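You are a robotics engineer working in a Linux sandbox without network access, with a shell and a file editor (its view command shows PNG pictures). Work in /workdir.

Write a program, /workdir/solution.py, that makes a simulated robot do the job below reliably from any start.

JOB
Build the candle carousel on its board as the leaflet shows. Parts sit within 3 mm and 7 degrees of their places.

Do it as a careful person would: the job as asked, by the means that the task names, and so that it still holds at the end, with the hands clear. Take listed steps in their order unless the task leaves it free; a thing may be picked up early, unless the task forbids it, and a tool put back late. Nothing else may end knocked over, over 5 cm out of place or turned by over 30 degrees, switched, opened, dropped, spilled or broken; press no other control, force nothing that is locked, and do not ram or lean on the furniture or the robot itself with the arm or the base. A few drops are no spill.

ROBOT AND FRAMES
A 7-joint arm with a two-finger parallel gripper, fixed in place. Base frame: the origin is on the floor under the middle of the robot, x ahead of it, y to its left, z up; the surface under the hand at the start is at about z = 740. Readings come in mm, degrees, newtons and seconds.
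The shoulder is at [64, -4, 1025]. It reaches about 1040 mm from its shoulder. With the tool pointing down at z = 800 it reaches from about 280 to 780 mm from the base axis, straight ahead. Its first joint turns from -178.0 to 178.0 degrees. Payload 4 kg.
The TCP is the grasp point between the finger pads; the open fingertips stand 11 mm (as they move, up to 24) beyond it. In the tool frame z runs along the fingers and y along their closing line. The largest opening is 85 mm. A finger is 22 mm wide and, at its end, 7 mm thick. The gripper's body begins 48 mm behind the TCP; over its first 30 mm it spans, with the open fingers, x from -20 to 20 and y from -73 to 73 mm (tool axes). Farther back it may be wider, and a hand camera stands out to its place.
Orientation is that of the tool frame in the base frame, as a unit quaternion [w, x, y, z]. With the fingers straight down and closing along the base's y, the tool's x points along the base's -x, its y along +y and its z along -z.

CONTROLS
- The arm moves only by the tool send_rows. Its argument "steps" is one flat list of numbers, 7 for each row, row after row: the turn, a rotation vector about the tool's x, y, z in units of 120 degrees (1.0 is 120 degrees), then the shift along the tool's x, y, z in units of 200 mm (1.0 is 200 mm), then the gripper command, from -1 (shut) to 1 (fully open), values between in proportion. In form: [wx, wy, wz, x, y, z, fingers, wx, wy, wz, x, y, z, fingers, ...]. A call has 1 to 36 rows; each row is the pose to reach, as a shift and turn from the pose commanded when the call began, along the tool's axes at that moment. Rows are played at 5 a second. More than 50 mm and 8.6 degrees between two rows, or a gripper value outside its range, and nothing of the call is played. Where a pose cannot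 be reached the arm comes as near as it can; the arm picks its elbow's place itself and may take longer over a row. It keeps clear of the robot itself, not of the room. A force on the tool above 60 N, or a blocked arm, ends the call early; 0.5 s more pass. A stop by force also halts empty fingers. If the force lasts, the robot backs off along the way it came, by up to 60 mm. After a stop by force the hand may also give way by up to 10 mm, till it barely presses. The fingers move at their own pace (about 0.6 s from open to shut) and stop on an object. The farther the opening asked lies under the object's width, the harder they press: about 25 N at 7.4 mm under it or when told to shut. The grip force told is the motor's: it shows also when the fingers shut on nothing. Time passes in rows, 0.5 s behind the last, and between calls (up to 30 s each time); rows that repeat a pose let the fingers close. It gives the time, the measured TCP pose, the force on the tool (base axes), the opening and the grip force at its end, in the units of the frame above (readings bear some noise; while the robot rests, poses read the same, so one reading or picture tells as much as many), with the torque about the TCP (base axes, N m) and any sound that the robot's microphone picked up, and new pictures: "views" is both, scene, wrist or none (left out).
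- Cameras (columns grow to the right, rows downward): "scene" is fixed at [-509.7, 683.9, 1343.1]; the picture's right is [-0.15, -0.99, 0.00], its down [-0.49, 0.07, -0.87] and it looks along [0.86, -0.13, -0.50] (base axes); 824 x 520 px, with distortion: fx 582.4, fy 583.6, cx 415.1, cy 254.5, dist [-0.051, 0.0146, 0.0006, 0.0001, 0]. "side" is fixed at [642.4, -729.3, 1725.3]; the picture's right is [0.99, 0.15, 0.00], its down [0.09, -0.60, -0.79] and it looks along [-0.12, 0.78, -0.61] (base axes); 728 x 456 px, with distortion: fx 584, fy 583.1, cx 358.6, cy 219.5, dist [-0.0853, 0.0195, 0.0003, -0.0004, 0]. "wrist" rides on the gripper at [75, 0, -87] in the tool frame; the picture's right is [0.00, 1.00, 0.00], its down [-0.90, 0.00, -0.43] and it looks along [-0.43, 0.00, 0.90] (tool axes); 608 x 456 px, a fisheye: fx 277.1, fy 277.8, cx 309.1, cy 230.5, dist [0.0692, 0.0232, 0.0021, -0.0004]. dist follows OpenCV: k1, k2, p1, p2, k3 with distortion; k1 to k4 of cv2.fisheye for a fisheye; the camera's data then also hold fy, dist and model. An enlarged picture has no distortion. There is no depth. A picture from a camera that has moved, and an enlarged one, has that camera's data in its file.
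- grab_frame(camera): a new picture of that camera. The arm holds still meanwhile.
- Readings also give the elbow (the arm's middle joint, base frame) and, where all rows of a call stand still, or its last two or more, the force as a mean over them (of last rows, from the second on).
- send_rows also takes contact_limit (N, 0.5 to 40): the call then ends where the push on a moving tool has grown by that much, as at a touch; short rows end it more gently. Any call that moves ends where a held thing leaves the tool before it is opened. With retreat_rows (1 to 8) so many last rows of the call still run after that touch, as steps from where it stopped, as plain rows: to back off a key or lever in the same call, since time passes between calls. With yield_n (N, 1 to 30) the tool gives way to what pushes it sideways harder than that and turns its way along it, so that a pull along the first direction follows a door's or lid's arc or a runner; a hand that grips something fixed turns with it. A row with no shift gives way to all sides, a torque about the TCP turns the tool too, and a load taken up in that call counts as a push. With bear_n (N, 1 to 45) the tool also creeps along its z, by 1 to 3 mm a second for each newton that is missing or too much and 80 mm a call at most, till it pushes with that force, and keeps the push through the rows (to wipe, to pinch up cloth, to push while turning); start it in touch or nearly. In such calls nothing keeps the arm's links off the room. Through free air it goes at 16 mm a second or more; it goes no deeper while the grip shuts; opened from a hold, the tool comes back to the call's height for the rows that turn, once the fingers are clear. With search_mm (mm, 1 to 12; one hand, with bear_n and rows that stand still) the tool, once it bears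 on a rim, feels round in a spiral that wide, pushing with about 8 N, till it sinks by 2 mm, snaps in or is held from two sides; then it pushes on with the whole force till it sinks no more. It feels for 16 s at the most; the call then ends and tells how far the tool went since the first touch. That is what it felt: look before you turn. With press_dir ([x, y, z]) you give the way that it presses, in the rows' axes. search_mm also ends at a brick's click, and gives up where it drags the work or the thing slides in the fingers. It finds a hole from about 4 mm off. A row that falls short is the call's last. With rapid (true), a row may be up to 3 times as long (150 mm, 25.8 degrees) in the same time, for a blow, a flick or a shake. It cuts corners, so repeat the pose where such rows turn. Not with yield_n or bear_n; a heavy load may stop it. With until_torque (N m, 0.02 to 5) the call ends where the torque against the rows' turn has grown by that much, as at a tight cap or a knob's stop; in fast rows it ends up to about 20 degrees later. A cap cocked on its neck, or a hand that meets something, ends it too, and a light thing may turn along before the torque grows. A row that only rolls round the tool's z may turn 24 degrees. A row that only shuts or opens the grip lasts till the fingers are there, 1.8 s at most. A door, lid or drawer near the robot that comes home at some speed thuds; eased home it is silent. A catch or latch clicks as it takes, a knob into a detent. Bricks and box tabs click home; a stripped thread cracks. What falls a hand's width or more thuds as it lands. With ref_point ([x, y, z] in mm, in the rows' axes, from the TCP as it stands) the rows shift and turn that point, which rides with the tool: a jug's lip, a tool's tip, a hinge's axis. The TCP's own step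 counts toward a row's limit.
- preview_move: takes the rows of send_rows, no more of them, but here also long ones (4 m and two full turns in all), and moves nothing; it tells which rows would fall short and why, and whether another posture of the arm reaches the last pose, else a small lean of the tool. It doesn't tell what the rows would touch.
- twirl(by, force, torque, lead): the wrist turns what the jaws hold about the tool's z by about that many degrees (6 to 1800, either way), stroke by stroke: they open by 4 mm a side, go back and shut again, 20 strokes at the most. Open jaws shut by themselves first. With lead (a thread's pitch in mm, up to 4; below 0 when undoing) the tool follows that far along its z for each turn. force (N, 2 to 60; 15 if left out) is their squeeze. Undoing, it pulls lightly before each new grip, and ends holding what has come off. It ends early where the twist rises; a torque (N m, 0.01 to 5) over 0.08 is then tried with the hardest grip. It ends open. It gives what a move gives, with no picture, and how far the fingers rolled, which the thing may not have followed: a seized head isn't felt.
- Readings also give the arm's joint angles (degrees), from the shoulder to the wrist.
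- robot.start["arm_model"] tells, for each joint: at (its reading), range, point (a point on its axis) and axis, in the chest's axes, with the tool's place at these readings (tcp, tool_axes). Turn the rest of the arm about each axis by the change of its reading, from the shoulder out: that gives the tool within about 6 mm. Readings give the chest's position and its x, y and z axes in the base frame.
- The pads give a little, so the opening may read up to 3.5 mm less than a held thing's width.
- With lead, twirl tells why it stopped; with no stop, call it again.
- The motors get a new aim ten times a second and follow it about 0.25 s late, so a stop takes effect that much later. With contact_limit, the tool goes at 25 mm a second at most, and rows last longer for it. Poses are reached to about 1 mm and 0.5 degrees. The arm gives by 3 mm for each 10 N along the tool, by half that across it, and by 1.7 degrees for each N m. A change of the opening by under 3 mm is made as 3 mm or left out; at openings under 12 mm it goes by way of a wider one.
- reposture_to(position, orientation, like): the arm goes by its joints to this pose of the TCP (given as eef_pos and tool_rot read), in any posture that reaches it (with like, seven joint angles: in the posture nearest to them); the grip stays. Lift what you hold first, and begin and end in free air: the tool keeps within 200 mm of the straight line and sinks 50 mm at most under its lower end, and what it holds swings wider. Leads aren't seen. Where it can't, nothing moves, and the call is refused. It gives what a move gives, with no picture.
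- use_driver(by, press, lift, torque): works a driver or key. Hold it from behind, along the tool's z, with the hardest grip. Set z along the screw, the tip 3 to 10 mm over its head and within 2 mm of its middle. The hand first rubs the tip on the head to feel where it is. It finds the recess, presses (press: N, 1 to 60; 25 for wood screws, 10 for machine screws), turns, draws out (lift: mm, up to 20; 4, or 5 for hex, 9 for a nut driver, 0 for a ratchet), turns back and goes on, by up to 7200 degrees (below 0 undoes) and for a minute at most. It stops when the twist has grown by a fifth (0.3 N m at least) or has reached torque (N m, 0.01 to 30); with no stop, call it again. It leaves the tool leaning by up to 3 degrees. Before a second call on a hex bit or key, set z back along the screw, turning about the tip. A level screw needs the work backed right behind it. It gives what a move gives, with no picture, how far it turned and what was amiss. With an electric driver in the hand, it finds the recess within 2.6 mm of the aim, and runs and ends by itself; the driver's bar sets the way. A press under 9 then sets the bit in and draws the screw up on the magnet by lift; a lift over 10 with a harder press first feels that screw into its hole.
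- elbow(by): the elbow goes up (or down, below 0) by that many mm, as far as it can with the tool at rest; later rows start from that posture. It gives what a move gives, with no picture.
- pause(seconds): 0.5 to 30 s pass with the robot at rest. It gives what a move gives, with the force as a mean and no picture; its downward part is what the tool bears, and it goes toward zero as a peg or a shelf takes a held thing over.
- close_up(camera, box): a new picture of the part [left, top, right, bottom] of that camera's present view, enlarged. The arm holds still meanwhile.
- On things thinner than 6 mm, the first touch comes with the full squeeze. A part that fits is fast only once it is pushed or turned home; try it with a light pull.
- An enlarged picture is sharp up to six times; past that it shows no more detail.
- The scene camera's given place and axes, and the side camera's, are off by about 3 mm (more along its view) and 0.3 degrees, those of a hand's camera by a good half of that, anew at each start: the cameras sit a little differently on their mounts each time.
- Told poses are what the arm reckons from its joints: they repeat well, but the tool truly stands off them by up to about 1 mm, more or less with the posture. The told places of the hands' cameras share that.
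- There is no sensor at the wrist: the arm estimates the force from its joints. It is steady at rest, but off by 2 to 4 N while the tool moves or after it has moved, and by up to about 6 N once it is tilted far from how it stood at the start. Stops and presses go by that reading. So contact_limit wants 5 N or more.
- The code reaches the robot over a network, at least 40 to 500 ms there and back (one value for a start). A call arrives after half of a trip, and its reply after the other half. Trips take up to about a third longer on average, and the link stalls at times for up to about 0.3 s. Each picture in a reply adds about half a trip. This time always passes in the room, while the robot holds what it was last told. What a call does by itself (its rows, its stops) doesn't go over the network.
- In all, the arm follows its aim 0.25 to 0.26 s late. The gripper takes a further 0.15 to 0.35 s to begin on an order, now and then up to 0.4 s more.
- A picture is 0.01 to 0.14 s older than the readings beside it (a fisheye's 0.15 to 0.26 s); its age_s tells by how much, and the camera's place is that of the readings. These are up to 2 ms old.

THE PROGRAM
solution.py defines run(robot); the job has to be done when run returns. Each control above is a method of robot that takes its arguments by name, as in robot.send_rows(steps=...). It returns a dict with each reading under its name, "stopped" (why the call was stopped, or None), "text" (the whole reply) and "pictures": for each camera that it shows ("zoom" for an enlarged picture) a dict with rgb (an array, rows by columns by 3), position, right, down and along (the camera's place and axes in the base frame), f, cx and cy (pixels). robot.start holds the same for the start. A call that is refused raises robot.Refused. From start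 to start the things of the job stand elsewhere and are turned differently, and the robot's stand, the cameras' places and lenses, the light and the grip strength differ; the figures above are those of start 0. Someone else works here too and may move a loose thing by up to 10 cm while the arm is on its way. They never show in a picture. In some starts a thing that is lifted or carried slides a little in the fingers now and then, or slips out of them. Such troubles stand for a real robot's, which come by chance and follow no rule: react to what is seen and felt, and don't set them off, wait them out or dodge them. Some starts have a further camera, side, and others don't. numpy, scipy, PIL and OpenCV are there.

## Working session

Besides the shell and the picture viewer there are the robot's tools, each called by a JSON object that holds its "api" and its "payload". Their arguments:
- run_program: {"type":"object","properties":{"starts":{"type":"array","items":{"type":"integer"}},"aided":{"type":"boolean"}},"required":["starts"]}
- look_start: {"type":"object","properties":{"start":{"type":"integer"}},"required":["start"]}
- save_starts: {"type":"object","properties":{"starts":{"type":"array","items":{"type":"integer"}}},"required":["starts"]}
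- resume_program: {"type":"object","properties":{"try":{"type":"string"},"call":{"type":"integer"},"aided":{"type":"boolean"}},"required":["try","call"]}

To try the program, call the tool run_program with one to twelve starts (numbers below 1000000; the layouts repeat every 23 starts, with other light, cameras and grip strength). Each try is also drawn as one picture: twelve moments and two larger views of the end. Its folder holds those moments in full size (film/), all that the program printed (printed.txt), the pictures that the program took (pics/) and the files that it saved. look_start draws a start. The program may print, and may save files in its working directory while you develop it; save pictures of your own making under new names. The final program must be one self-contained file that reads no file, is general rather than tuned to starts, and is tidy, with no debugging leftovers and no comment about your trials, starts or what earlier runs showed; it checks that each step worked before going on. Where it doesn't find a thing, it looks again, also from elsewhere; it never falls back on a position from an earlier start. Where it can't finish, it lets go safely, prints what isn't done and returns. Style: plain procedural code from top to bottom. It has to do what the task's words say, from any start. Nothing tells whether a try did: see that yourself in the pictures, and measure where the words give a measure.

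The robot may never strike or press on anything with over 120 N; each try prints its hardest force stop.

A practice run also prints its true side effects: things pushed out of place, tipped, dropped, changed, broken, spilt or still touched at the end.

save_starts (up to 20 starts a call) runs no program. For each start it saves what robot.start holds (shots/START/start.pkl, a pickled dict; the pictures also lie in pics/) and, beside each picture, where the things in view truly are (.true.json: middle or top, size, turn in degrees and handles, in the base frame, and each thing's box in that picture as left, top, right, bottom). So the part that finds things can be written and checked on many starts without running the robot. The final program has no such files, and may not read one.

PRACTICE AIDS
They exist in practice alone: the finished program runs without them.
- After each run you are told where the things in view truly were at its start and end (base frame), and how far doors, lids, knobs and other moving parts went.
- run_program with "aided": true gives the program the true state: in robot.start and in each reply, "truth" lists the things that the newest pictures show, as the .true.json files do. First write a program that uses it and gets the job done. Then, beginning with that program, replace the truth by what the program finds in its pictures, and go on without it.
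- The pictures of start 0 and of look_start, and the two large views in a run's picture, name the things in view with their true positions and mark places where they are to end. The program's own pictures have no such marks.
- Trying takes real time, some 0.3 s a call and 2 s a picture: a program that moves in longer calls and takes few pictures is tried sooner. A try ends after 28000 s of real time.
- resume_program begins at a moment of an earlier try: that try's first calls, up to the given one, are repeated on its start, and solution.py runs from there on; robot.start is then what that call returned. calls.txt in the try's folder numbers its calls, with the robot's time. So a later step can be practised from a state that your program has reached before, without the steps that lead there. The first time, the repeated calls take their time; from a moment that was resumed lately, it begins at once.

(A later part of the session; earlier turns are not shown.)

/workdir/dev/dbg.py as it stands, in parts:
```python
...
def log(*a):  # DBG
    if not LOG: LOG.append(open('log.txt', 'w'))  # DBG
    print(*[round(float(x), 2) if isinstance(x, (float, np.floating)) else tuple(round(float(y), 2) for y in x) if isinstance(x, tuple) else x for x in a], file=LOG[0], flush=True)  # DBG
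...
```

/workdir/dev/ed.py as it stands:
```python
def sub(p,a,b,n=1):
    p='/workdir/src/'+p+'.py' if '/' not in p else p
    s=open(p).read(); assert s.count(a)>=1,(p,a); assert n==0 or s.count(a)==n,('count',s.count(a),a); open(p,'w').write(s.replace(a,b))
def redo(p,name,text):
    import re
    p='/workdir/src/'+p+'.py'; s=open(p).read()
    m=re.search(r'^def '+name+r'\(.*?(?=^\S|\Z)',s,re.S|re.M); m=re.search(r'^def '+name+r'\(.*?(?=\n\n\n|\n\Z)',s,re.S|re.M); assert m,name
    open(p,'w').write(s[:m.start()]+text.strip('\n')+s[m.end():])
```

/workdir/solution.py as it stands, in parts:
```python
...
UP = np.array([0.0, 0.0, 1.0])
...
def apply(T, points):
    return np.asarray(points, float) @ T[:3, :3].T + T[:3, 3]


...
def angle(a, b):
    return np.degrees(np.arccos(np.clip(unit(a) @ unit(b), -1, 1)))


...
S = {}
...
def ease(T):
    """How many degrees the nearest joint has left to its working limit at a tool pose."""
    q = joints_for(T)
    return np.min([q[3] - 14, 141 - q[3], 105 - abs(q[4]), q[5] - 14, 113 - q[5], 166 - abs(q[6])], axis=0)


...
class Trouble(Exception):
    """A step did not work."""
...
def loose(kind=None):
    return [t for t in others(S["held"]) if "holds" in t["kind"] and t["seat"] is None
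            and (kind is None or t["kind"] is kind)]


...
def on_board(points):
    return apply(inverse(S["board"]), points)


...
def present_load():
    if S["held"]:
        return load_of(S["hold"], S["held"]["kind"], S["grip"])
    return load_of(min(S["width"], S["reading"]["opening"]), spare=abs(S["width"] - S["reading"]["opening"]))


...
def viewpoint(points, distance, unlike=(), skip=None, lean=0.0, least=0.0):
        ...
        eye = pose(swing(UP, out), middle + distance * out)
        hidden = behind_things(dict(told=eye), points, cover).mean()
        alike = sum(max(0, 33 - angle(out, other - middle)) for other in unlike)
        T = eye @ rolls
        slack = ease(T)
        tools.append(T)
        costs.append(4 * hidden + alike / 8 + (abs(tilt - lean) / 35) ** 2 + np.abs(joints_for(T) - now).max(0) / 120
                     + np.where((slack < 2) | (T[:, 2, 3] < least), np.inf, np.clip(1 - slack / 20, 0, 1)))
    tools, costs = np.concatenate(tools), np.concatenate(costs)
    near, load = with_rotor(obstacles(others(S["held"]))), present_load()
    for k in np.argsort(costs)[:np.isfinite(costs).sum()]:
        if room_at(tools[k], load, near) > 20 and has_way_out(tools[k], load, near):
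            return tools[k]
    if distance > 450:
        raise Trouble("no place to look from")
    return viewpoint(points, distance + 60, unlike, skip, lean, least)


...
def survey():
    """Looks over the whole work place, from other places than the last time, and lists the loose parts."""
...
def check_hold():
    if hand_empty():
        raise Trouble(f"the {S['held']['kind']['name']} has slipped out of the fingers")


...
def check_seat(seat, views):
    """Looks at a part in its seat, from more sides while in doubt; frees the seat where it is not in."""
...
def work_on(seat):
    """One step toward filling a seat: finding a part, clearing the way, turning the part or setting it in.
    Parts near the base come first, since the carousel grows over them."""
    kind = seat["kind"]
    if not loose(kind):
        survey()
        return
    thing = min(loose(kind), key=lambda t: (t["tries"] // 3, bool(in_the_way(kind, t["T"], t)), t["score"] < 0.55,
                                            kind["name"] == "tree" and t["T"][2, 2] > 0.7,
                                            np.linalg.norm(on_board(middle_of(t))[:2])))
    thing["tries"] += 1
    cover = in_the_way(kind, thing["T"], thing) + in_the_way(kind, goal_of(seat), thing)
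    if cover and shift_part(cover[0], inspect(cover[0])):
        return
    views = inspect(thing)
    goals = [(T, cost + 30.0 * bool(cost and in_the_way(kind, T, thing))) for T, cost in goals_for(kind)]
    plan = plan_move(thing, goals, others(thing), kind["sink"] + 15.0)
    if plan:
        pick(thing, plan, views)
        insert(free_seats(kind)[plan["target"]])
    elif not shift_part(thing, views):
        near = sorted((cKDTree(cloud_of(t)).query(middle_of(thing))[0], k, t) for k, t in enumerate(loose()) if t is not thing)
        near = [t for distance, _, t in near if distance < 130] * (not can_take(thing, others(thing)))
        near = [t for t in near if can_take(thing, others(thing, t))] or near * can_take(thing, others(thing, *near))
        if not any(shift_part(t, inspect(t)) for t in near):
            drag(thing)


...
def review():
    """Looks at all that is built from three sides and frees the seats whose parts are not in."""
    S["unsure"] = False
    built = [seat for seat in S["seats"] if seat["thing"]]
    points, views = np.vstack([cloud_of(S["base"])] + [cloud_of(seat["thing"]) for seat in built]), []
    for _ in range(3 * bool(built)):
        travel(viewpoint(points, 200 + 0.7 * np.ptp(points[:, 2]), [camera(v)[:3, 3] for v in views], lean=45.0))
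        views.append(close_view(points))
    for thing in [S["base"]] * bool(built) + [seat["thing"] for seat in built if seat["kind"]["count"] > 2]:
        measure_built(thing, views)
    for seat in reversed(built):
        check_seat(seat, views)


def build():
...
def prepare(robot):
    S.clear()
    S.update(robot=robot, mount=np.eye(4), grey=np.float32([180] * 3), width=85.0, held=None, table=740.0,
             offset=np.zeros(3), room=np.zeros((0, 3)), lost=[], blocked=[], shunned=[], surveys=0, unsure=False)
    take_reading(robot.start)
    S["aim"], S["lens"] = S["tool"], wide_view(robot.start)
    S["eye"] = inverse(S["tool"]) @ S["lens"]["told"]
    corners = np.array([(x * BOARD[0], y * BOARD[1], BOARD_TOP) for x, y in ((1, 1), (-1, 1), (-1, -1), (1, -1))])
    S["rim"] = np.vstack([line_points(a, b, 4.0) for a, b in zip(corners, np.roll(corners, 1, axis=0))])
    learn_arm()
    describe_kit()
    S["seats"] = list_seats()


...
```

View /workdir/v/s.png

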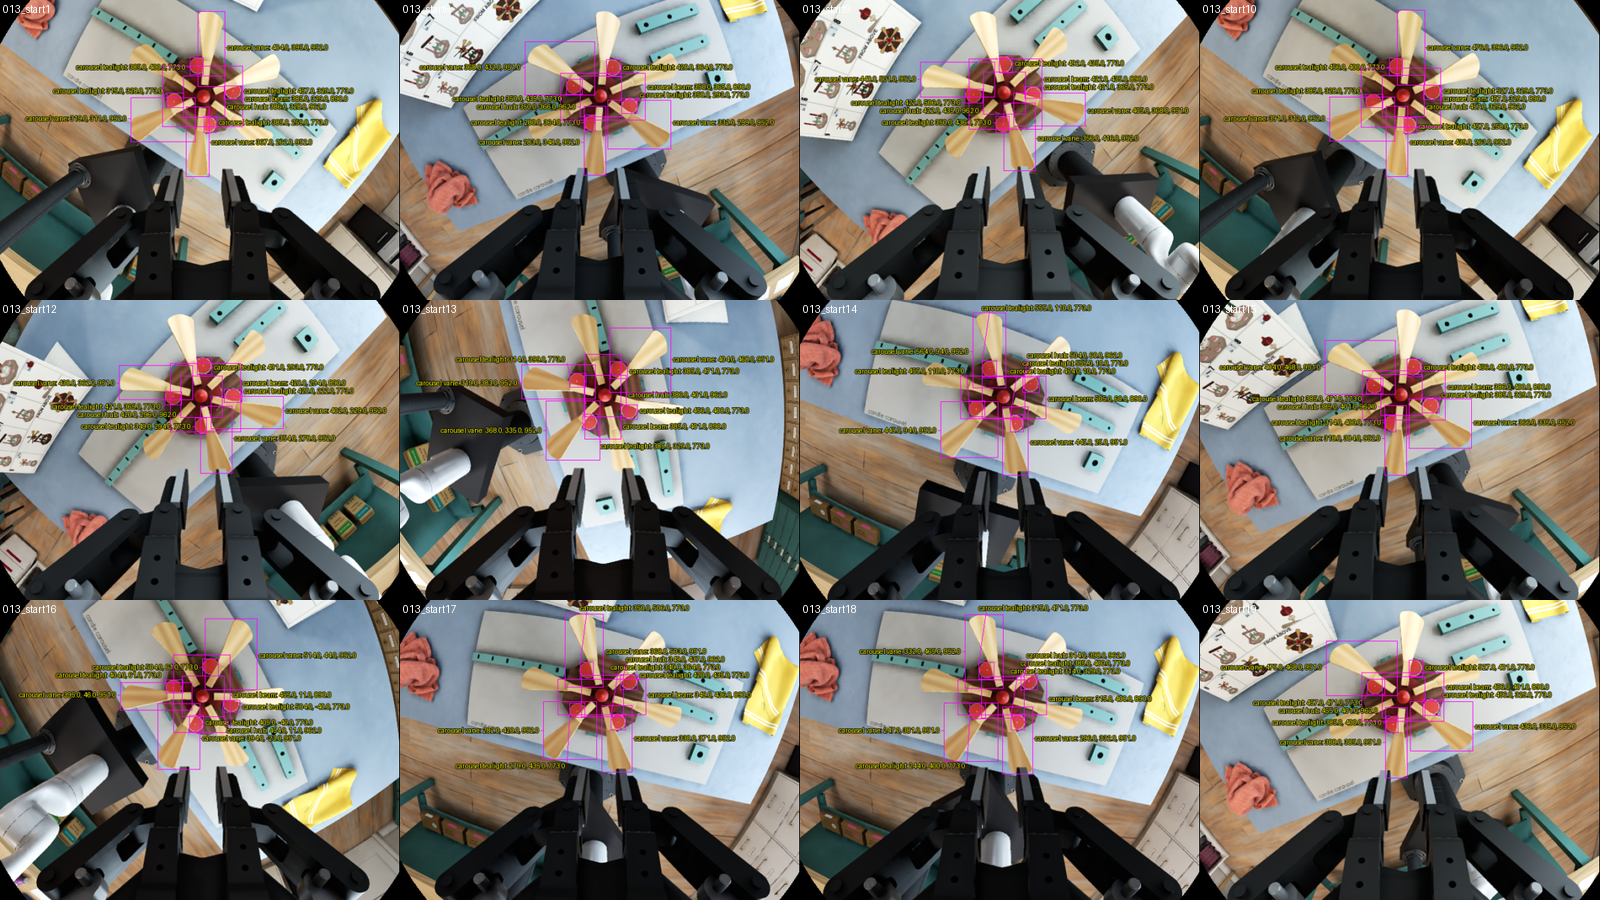

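```bash
cd /workdir && grep -H "would\|short by" runs/0*_start*/log.txt | cut -c1-260; dev/lg2 013_start16 | grep -B12 -A22 "TROUBLE" | cut -c1-160
```

```text
runs/011_start11/log.txt:reading 755.6 [ 421.61  440.57 1014.1 ] [-1.7, -1.2, 1.7] 18.0 25.7 [51.7, 56.9, -0.4, 23.0, 3.1, 117.2, 8.1] None ['out of reach, approached as far as the arm can: row 4 (row 4: joint 6 at its end (1 is at the shoulder); short by 2.0 
runs/011_start11/log.txt:reading 756.6 [ 420.51  439.97 1012.6 ] [-0.8, -0.3, 0.7] 18.0 25.8 [52.7, 57.3, 4.0, 22.7, 0.0, 117.9, 9.0] None ['out of reach, approached as far as the arm can: row 2 (row 2: joint 6 at its end (1 is at the shoulder); short by 3.0 m
runs/011_start11/log.txt:reading 766.8 [ 426.71  449.17 1014.1 ] [-0.7, 0.7, 0.6] 27.9 0.1 [55.0, 57.7, 17.4, 21.1, -10.8, 117.5, 11.9] None ['out of reach, approached as far as the arm can: row 6 (row 6: joint 6 at its end (1 is at the shoulder); short by 4.0
runs/013_start18/log.txt:reading 1087.0 [ 169.61  339.29 1097.7 ] [-1.2, -0.2, 1.9] 20.0 0.1 [114.9, -1.6, 9.0, 112.3, 43.0, 72.1, 52.1] None ["out of reach, approached as far as the arm can: row 3 (row 3: the arm would meet the robot's body; short by 7.0 mm a
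insert post (0.0, 0.0) height 0.42 force [0.5, 1.3, 5.7] side [0.25 0.25]
=== seat beam go 1 t 668.2 cpu 58.46
inspect beam [185.37 -74.65 -11.35] tilt 0.1 score 0.96 0.96 moved 2.06 #71
plan beam 0.94 (0.25, 0.51, 0.18) spare 10.0 tilts 0.1 0.02 tcp in part [-0. 0. 26.21]
held beam score 0.84 (0.0,) tip moved [0.2 -0.29 1.04] [0.01 0.41 -0.08] #73
held beam score 0.73 (0.0,) tip moved [-0.13 0.04 -0.69] [0. -0.09 -0. ] #75
insert beam (0.0, 0.0) height 0.34 force [0.4, 0.5, 5.2] side [1.11 -0.22]
=== seat spindle go 1 t 726.6 cpu 63.18
inspect spindle [360.59 -7.63 -12.2 ] tilt 88.66 score 0.97 0.98 moved 4.45 #77
plan spindle 5.96 (1.86, 2.02, 2.08) spare 10.0 tilts 40.4 59.98 tcp in part [17.23 0. 172.45]
held spindle score 0.79 (0.0,) tip moved [-0.02 -0.92 -0.18] [0.04 -0.26 0.18] #79
 lookout 0.08 [np.float64(0.0), np.float64(0.06), np.float64(0.06), np.float64(0.08), np.float64(0.03), np.float64(0.0), np.float64(0.0), np.float64(0.0), np.fl
TROUBLE no clear way for the hand
held spindle score 0.75 (0.0,) tip moved [-0.04 1.05 -0.11] [-0.05 -0.06 -0.27] #80
laid spindle 0.48
=== seat spindle go 2 t 774.4 cpu 65.91
inspect spindle [183.12 -84.88 -4.99] tilt 83.62 score 0.98 0.98 moved 2.85 #81
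plan spindle 3.08 (0.25, 0.99, 1.84) spare 10.0 tilts 36.78 59.98 tcp in part [-15.06 0. 171.2 ]
held spindle score 0.97 (0.0,) tip moved [-0.2 0.12 1.15] [-0.03 0.03 0.18] #83
held spindle score 0.77 (0.0,) tip moved [0.06 -0.19 -0.05] [0.14 0.03 -0.01] #85
insert spindle (0.0, 0.0) height 1.0 force [0.4, 3.8, -0.9] side [-0.32 0.41]
=== seat hub go 1 t 841.2 cpu 67.7
inspect hub [-199.52 -30.3 9.62] tilt 0.17 score 0.96 0.97 moved 2.31 #87
plan hub 0.56 (0.35, 0.03, 0.18) spare 10.0 tilts 0.17 0.01 tcp in part [-0. -0. 45.]
held hub score 0.91 (0.0,) tip moved [-0.25 -0.23 0.41] [0.05 -0.35 0.11] #89
 lookout 0.08 [np.float64(0.0), np.float64(0.0), np.float64(0.07), np.float64(0.68), np.float64(0.97), np.float64(1.0), np.float64(1.0), np.float64(1.0), np.flo
held hub score 0.91 (0.0,) tip moved [-0.05 0.01 0.09] [-0.05 -0.08 0.03] #91
insert hub (0.0, 0.0) height 0.97 force [1.6, 1.3, 6.0] side [0.79 0.75]
built hub share 0.91 moved [-0.63 0.59 0.09] [0.09 0.12 0.14] yaw 0.13 at [-0.34 -1.09 166.09] tilt 0.26 #92
seated hub share 0.94 painted 1.0 off [-0.26 0.63 0.97] tilt 0.42 yaw 0.05 #93
=== seat vane go 1 t 897.9 cpu 70.17
 peg 15.6
 peg 3.57
inspect vane [-124.51 83.01 -0.86] tilt 2.41 score 0.95 0.96 moved 2.05 #94
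plan vane 1.07 (0.59, 0.23, 0.25) spare 10.0 tilts 16.44 14.84 tcp in part [14.55 0. 30.45]
```

```bash
cd /workdir && dev/lg2 013_start19 | grep -B14 -A16 "TROUBLE" | cut -c1-160; for r in runs/013_start*; do echo $r $(grep -c "^insert" $r/log.txt) $(grep -c "^laid" $r/log.txt) $(grep -c "^drag" $r/log.txt) $(grep -c "^straighten" $r/log.txt) $(grep "=== seat" $r/log.txt | tail -1); grep -h "^insert" $r/log.txt | awk '$6>2' | cut -c1-150; done
```

```text
inspect vane [-181.95 -97.21 -11.99] tilt 34.61 score 0.92 0.94 moved 3.45 #117
plan vane 1.65 (0.7, 0.68, 0.27) spare 10.0 tilts 34.61 0.38 tcp in part [13. 0. 30.65]
held vane score 0.95 (0.0,) tip moved [-0.03 0.03 -0.44] [-1.12 0.4 -0.11] #119
 lookout 0.17 [np.float64(0.14), np.float64(0.14), np.float64(0.16), np.float64(0.5), np.float64(0.84), np.float64(0.83), np.float64(0.5), np.float64(0.17)]
built hub share 0.94 moved [0.36 0. 0.09] [0.01 -0.16 0.11] yaw -0.09 at [0.18 1.04 166.48] tilt 0.31 #120
held vane score 0.91 (0.0,) tip moved [-0.06 0.16 0.15] [-0.62 0.44 -0.05] #121
insert vane (0.0, 0.0) height -0.28 force [1.1, -0.3, 0.3] side [0.21 -0.38]
built hub share 0.94 moved [0.71 0.34 0.08] [0.08 0. 0.24] yaw 0.15 at [0.44 1.78 166.56] tilt 0.39 #122
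seated vane share 0.79 painted 0.59 off [-0.48 -0.44 -0.09] tilt 0.5 yaw -0.08 #123
=== seat vane go 1 t 1073.3 cpu 111.45
 peg 36.4
 peg 2.25
inspect vane [-262.91 86.69 -7.28] tilt 81.07 score 0.88 0.88 moved 2.11 #124
plan vane 11.75 (1.59, 3.81, 6.35) spare 10.0 tilts 26.2 49.54 tcp in part [16.68 -26.12 6. ]
TROUBLE the fingers missed the vane
=== seat vane go 2 t 1107.8 cpu 118.29
 peg 1.79
 peg 23.4
inspect vane [-273.25 97.46 -6.71] tilt 80.91 score 0.8 0.9 moved 18.75 #126
plan vane 11.65 (1.59, 3.72, 6.33) spare 10.0 tilts 26.0 49.54 tcp in part [16.68 -26.12 6. ]
held vane score 0.94 (0.0,) tip moved [0.1 -0.3 -0.61] [3.75 0.98 -1.11] #128
held vane score 0.96 (0.0,) tip moved [-0.11 0.01 -0.08] [-0.13 0.07 0.04] #129
laid vane 0.69
=== seat vane go 3 t 1161.7 cpu 127.24
 peg 16.0
 peg -2.59
inspect vane [-195.92 -97.3 -11.01] tilt 35.56 score 0.94 0.94 moved 2.76 #130
plan vane 1.9 (0.61, 0.72, 0.58) spare 10.0 tilts 35.56 0.39 tcp in part [13. 0. 29.15]
held vane score 0.95 (0.0,) tip moved [-0.05 -0.07 0.65] [-0.35 -0.09 -0.18] #132
 lookout 0.18 [np.float64(0.86), np.float64(0.54), np.float64(0.2), np.float64(0.12), np.float64(0.14), np.float64(0.21), np.float64(0.52), np.float64(0.85)]
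built hub share 0.92 moved [-0.48 0.13 0.05] [-0.32 0.23 -0.42] yaw -0.27 at [0. 1.53 166.61] tilt 0.33 #133
runs/013_start1 19 2 0 1 === seat vane go 1 t 1098.9 cpu 111.36
runs/013_start10 19 0 0 0 === seat vane go 1 t 819.3 cpu 86.6
runs/013_start12 19 0 0 0 === seat vane go 1 t 896.2 cpu 76.35
runs/013_start13 20 1 0 1 === seat vane go 1 t 1035.2 cpu 134.62
insert hub (0.0, 0.0) height 26.85 force [0.3, -0.3, 0.0] side [0.04 0.43]
runs/013_start14 19 2 0 0 === seat vane go 1 t 1040.9 cpu 91.58
runs/013_start15 19 2 0 0 === seat vane go 1 t 907.6 cpu 96.99
runs/013_start16 19 2 0 0 === seat vane go 1 t 1209.2 cpu 86.34
runs/013_start17 21 2 0 0 === seat vane go 1 t 1018.6 cpu 105.5
insert tree (0.0, 0.0) height 6.26 force [0.6, -1.2, 2.3] side [-0.15  0.24]
insert hub (0.0, 0.0) height 26.0 force [0.0, -0.1, 0.7] side [0.63 0.96]
runs/013_start18 19 2 0 1 === seat vane go 1 t 1032.8 cpu 112.98
runs/013_start19 20 6 0 0 === seat vane go 1 t 1317.0 cpu 139.97
insert vane (0.0, 0.0) height 2.91 force [-0.8, -0.7, -1.1] side [-0.45  0.89]
runs/013_start6 19 1 0 0 === seat vane go 1 t 997.8 cpu 118.88
runs/013_start9 19 0 0 0 === seat vane go 1 t 938.4 cpu 94.59
```

```bash
cd /workdir && for f in runs/01[1-3]_start*/log.txt; do awk -v f=$f '/^reading/{last=$0} /TROUBLE.*slipped/{s=last; gsub(/\[ +/,"[",s); split(s,a," "); w=$3; z=a[5]; on=1; msg=substr(s,index(s,"stopped"),60)} on&&/^inspect/{print substr(f,6,11),w,"t",a[2],"z",z,msg,"->",$2,$3,$4,$5,$6,$7,$8,$9,$10,$11; on=0}' $f; done | cut -c1-220; python - <<'E'
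import glob,re,numpy as np
Q=[]
for f in glob.glob('/workdir/runs/01[0-3]_start*/log.txt'):
    for l in open(f):
        if l.startswith('reading'):
            m=re.findall(r'\[([^\]]*)\]',l); Q.append(eval(m[2]))
Q=np.array(Q); print(Q.min(0),Q.max(0))
for lo in range(80,130,5):
    s=Q[(Q[:,0]>=lo)&(Q[:,0]<lo+5)]
    if len(s): print(lo,len(s),'j2 min',np.sort(s[:,1])[:4])
E
```

```text
012_start1/ tealight t 118.2 z 815.3 stopped in row 9: the held thing left the tool; the commande -> tealight [ -9.92 -138.63 -8.99] tilt 0.26 score 0.91 0.93
012_start1/ tealight t 161.9 z 814.1 stopped in row 7: the held thing left the tool; the commande -> tealight [ -10.05 -138.5 -8.99] tilt 0.16 score 0.91 0.93
012_start1/ spindle t 884.8 z 910.1 stopped in row 5: the held thing left the tool; the commande -> spindle [-293.32 -71.67 -5.17] tilt 83.61 score 0.98 0.97 moved
012_start3/ tealight t 258.9 z 808.2 stopped in row 9: the held thing left the tool; the commande -> tealight [-357.18 -179.38 -14.33] tilt 24.11 score 0.9 0.92 moved
012_start4/ tealight t 105.9 z 841.3 stopped in row 5: the held thing left the tool; the commande -> tealight [ -34.37 -133.29 -9.04] tilt 0.07 score 0.91 0.93
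012_start9/ tealight t 163.4 z 865.1 stopped in row 13: the held thing left the tool; the command -> tealight [-81.2 21.8 9.3] tilt 0.22 score 0.92 0.94 moved
012_start9/ tealight t 253.4 z 840. stopped in row 7: the held thing left the tool; the commande -> tealight [-241.97 -122.19 -8.8 ] tilt 0.07 score 0.91 0.93
012_start9/ beam t 673.0 z 962.4 stopped in row 13: the held thing left the tool; the command -> beam [124.62 -85.64 -12.05] tilt 0.08 score 0.97 0.97 moved
012_start9/ vane t 885.5 z 827.6 stopped in row 7: the held thing left the tool; the commande -> vane [-127.61 79.95 8.58] tilt 178.26 score 0.89 0.9 moved
012_start9/ vane t 1022.0 z 1034.8 stopped in row 15: the held thing left the tool; the command -> vane [159.36 -23.99 -7.26] tilt 80.43 score 0.91 0.91 moved
013_start13 tealight t 147.2 z 809.2 stopped in row 9: the held thing left the tool; the commande -> tealight [-212.45 -177.65 -13.33] tilt 25.63 score 0.9 0.92 moved
013_start13 vane t 787.0 z 818.9 stopped in row 5: the held thing left the tool; the commande -> vane [-170.76 83.47 3.17] tilt 3.95 score 0.97 0.98 moved
013_start17 tealight t 170.8 z 810.7 stopped in row 6: the held thing left the tool; the commande -> tealight [-256.87 -53.29 -7.56] tilt 0.19 score 0.91 0.93 moved
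013_start6/ spindle t 585.8 z 814. stopped in row 7: the held thing left the tool; the commande -> spindle [161.55 49.21 -0.2 ] tilt 87.89 score 0.91 0.94
[ -92.9  -30.1  -89.8   13.   -97.8    2.  -158.4] [115.   86.2  73.9 134.8  97.2 117.9 160.6]
80 403 j2 min [-9.4 -8.  -6.8 -4.5]
85 351 j2 min [-9.5 -9.4 -9.3  8.5]
90 205 j2 min [-5.4  8.2  8.2  8.2]
95 212 j2 min [22.9 23.1 23.7 23.7]
100 169 j2 min [32.6 33.5 34.6 34.9]
105 132 j2 min [39.7 39.8 39.8 40.1]
110 11 j2 min [-1.6 42.8 42.8 42.8]
115 1 j2 min [42.5]
```

```bash
cd /workdir && cat > /tmp/e5.py <<'E'
exec(open('/workdir/dev/ed.py').read())
sub('e_arm','''    return np.min([q[3] - 14, 141 - q[3], 105 - abs(q[4]), q[5] - 14, 113 - q[5], 166 - abs(q[6])], axis=0)''',
'''    return np.min([98 + 0.6 * q[1] - abs(q[0]), q[3] - 14, 141 - q[3], 105 - abs(q[4]), q[5] - 14, 113 - q[5],
                   166 - abs(q[6])], axis=0)''')
sub('f_plan','''        if S["held"]:
            check_hold()
        raise Trouble("the hand was stopped on its way")''','''        if S["held"]:
            check_hold()
        S["shunned"].append(B)
        raise Trouble("the hand was stopped on its way")''')
sub('f_plan','''    tools, costs = np.concatenate(tools), np.concatenate(costs)
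''','''    tools, costs = np.concatenate(tools), np.concatenate(costs)
    for T in S["shunned"]:
        costs += 3.0 * (np.linalg.norm(tools[:, :3, 3] - T[:3, 3], axis=1) < 50)
''')
sub('h_act','''    S["unsure"] = False
    built = [seat for seat in S["seats"] if seat["thing"]]''','''    S["reviews"] += 1
    S["unsure"] = S["reviews"] < 3
    built = [seat for seat in S["seats"] if seat["thing"]]''')
sub('h_act','''    for seat in reversed(built):
        check_seat(seat, views)
''','''    for seat in reversed(built):
        check_seat(seat, views)
    S["unsure"], S["reviews"] = False, 0
''')
sub('h_act','surveys=0, unsure=False)','surveys=0, reviews=0, unsure=False)')
sub('h_act','''    if not loose(kind):
        survey()
''','''    if not loose(kind):
        seat["goes"] += 3
        survey()
''')
E
python /tmp/e5.py; cat > dev/drop.py <<'E'
import random  # DBG
_play = play  # DBG
DROP = dict(rng=None, left=None, held=None, n=0)  # DBG
def play(poses, **options):  # DBG
    if DROP['rng'] is None: DROP['rng'] = random.Random(int(1000 * S['robot'].start['joint angles'][0] + S['mount'][0, 3] * 1e4) + DROP_SEED)  # DBG
    if S['held'] is not DROP['held']:  # DBG
        DROP['held'] = S['held']  # DBG
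        DROP['left'] = DROP['rng'].randint(3, 40) if S['held'] and DROP['rng'].random() < DROP_P.get(S['held']['kind']['name'], 0.3) else None  # DBG
    if S['held'] and DROP['left'] is not None and 'contact_limit' not in options and S['width'] < S['hold']:  # DBG
        if DROP['left'] < len(poses):  # DBG
            k, width = DROP['left'], S['width']; DROP['left'] = None  # DBG
            if k: _play(poses[:k])  # DBG
            T = S['tool'] @ S['grip']; DROP['n'] += 1  # DBG
            log('DROP', S['held']['kind']['name'], on_board(apply(T, S['held']['kind']['shape']['middle'])).round(), 'tilt', angle(T[:3, 2], UP), 't', S['reading']['time'])  # DBG
            S['width'] = min(85, S['hold'] + 8); _play([S['aim']] * 5)  # DBG
            S['width'] = width; _play([S['aim']] * 5)  # DBG
            return False  # DBG
        DROP['left'] -= len(poses)  # DBG
    return _play(poses, **options)  # DBG
MOST_TROUBLES = 22  # DBG
DROP_SEED = 0  # DBG
DROP_P = dict(tealight=0.25, turntable=0.5, tree=0.3, post=0.35, beam=0.5, spindle=0.5, hub=0.5, vane=0.25)  # DBG
E
cat > build.py <<'E'
import glob,sys
src=''.join(open(f).read() for f in sorted(glob.glob('/workdir/src/*.py')))
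if 'final' in sys.argv: src=''.join(l for l in src.splitlines(True) if not l.rstrip().endswith('# DBG'))
else: src+='\n\n'+open('/workdir/dev/dbg.py').read()
if 'drop' in sys.argv: src+='\n\n'+open('/workdir/dev/drop.py').read()
open(sys.argv[2] if len(sys.argv)>2 else '/workdir/solution.py','w').write(src); compile(src,'s','exec'); print(len(src.splitlines()),'lines')
E
python build.py final /workdir/final_013.py; python build.py drop; cp -r src src_014; sed -n 1,12p runs/013_start1/calls.txt | cut -c1-150
```

```text
2106 lines
2184 lines
1 4.7 s send_rows
2 5.2 s close_up
3 8.7 s send_rows
4 9.0 s close_up
5 13.3 s send_rows
6 13.7 s close_up
7 18.0 s send_rows
8 18.4 s close_up
9 23.2 s send_rows
10 26.3 s elbow
11 27.6 s send_rows
12 31.0 s send_rows
```

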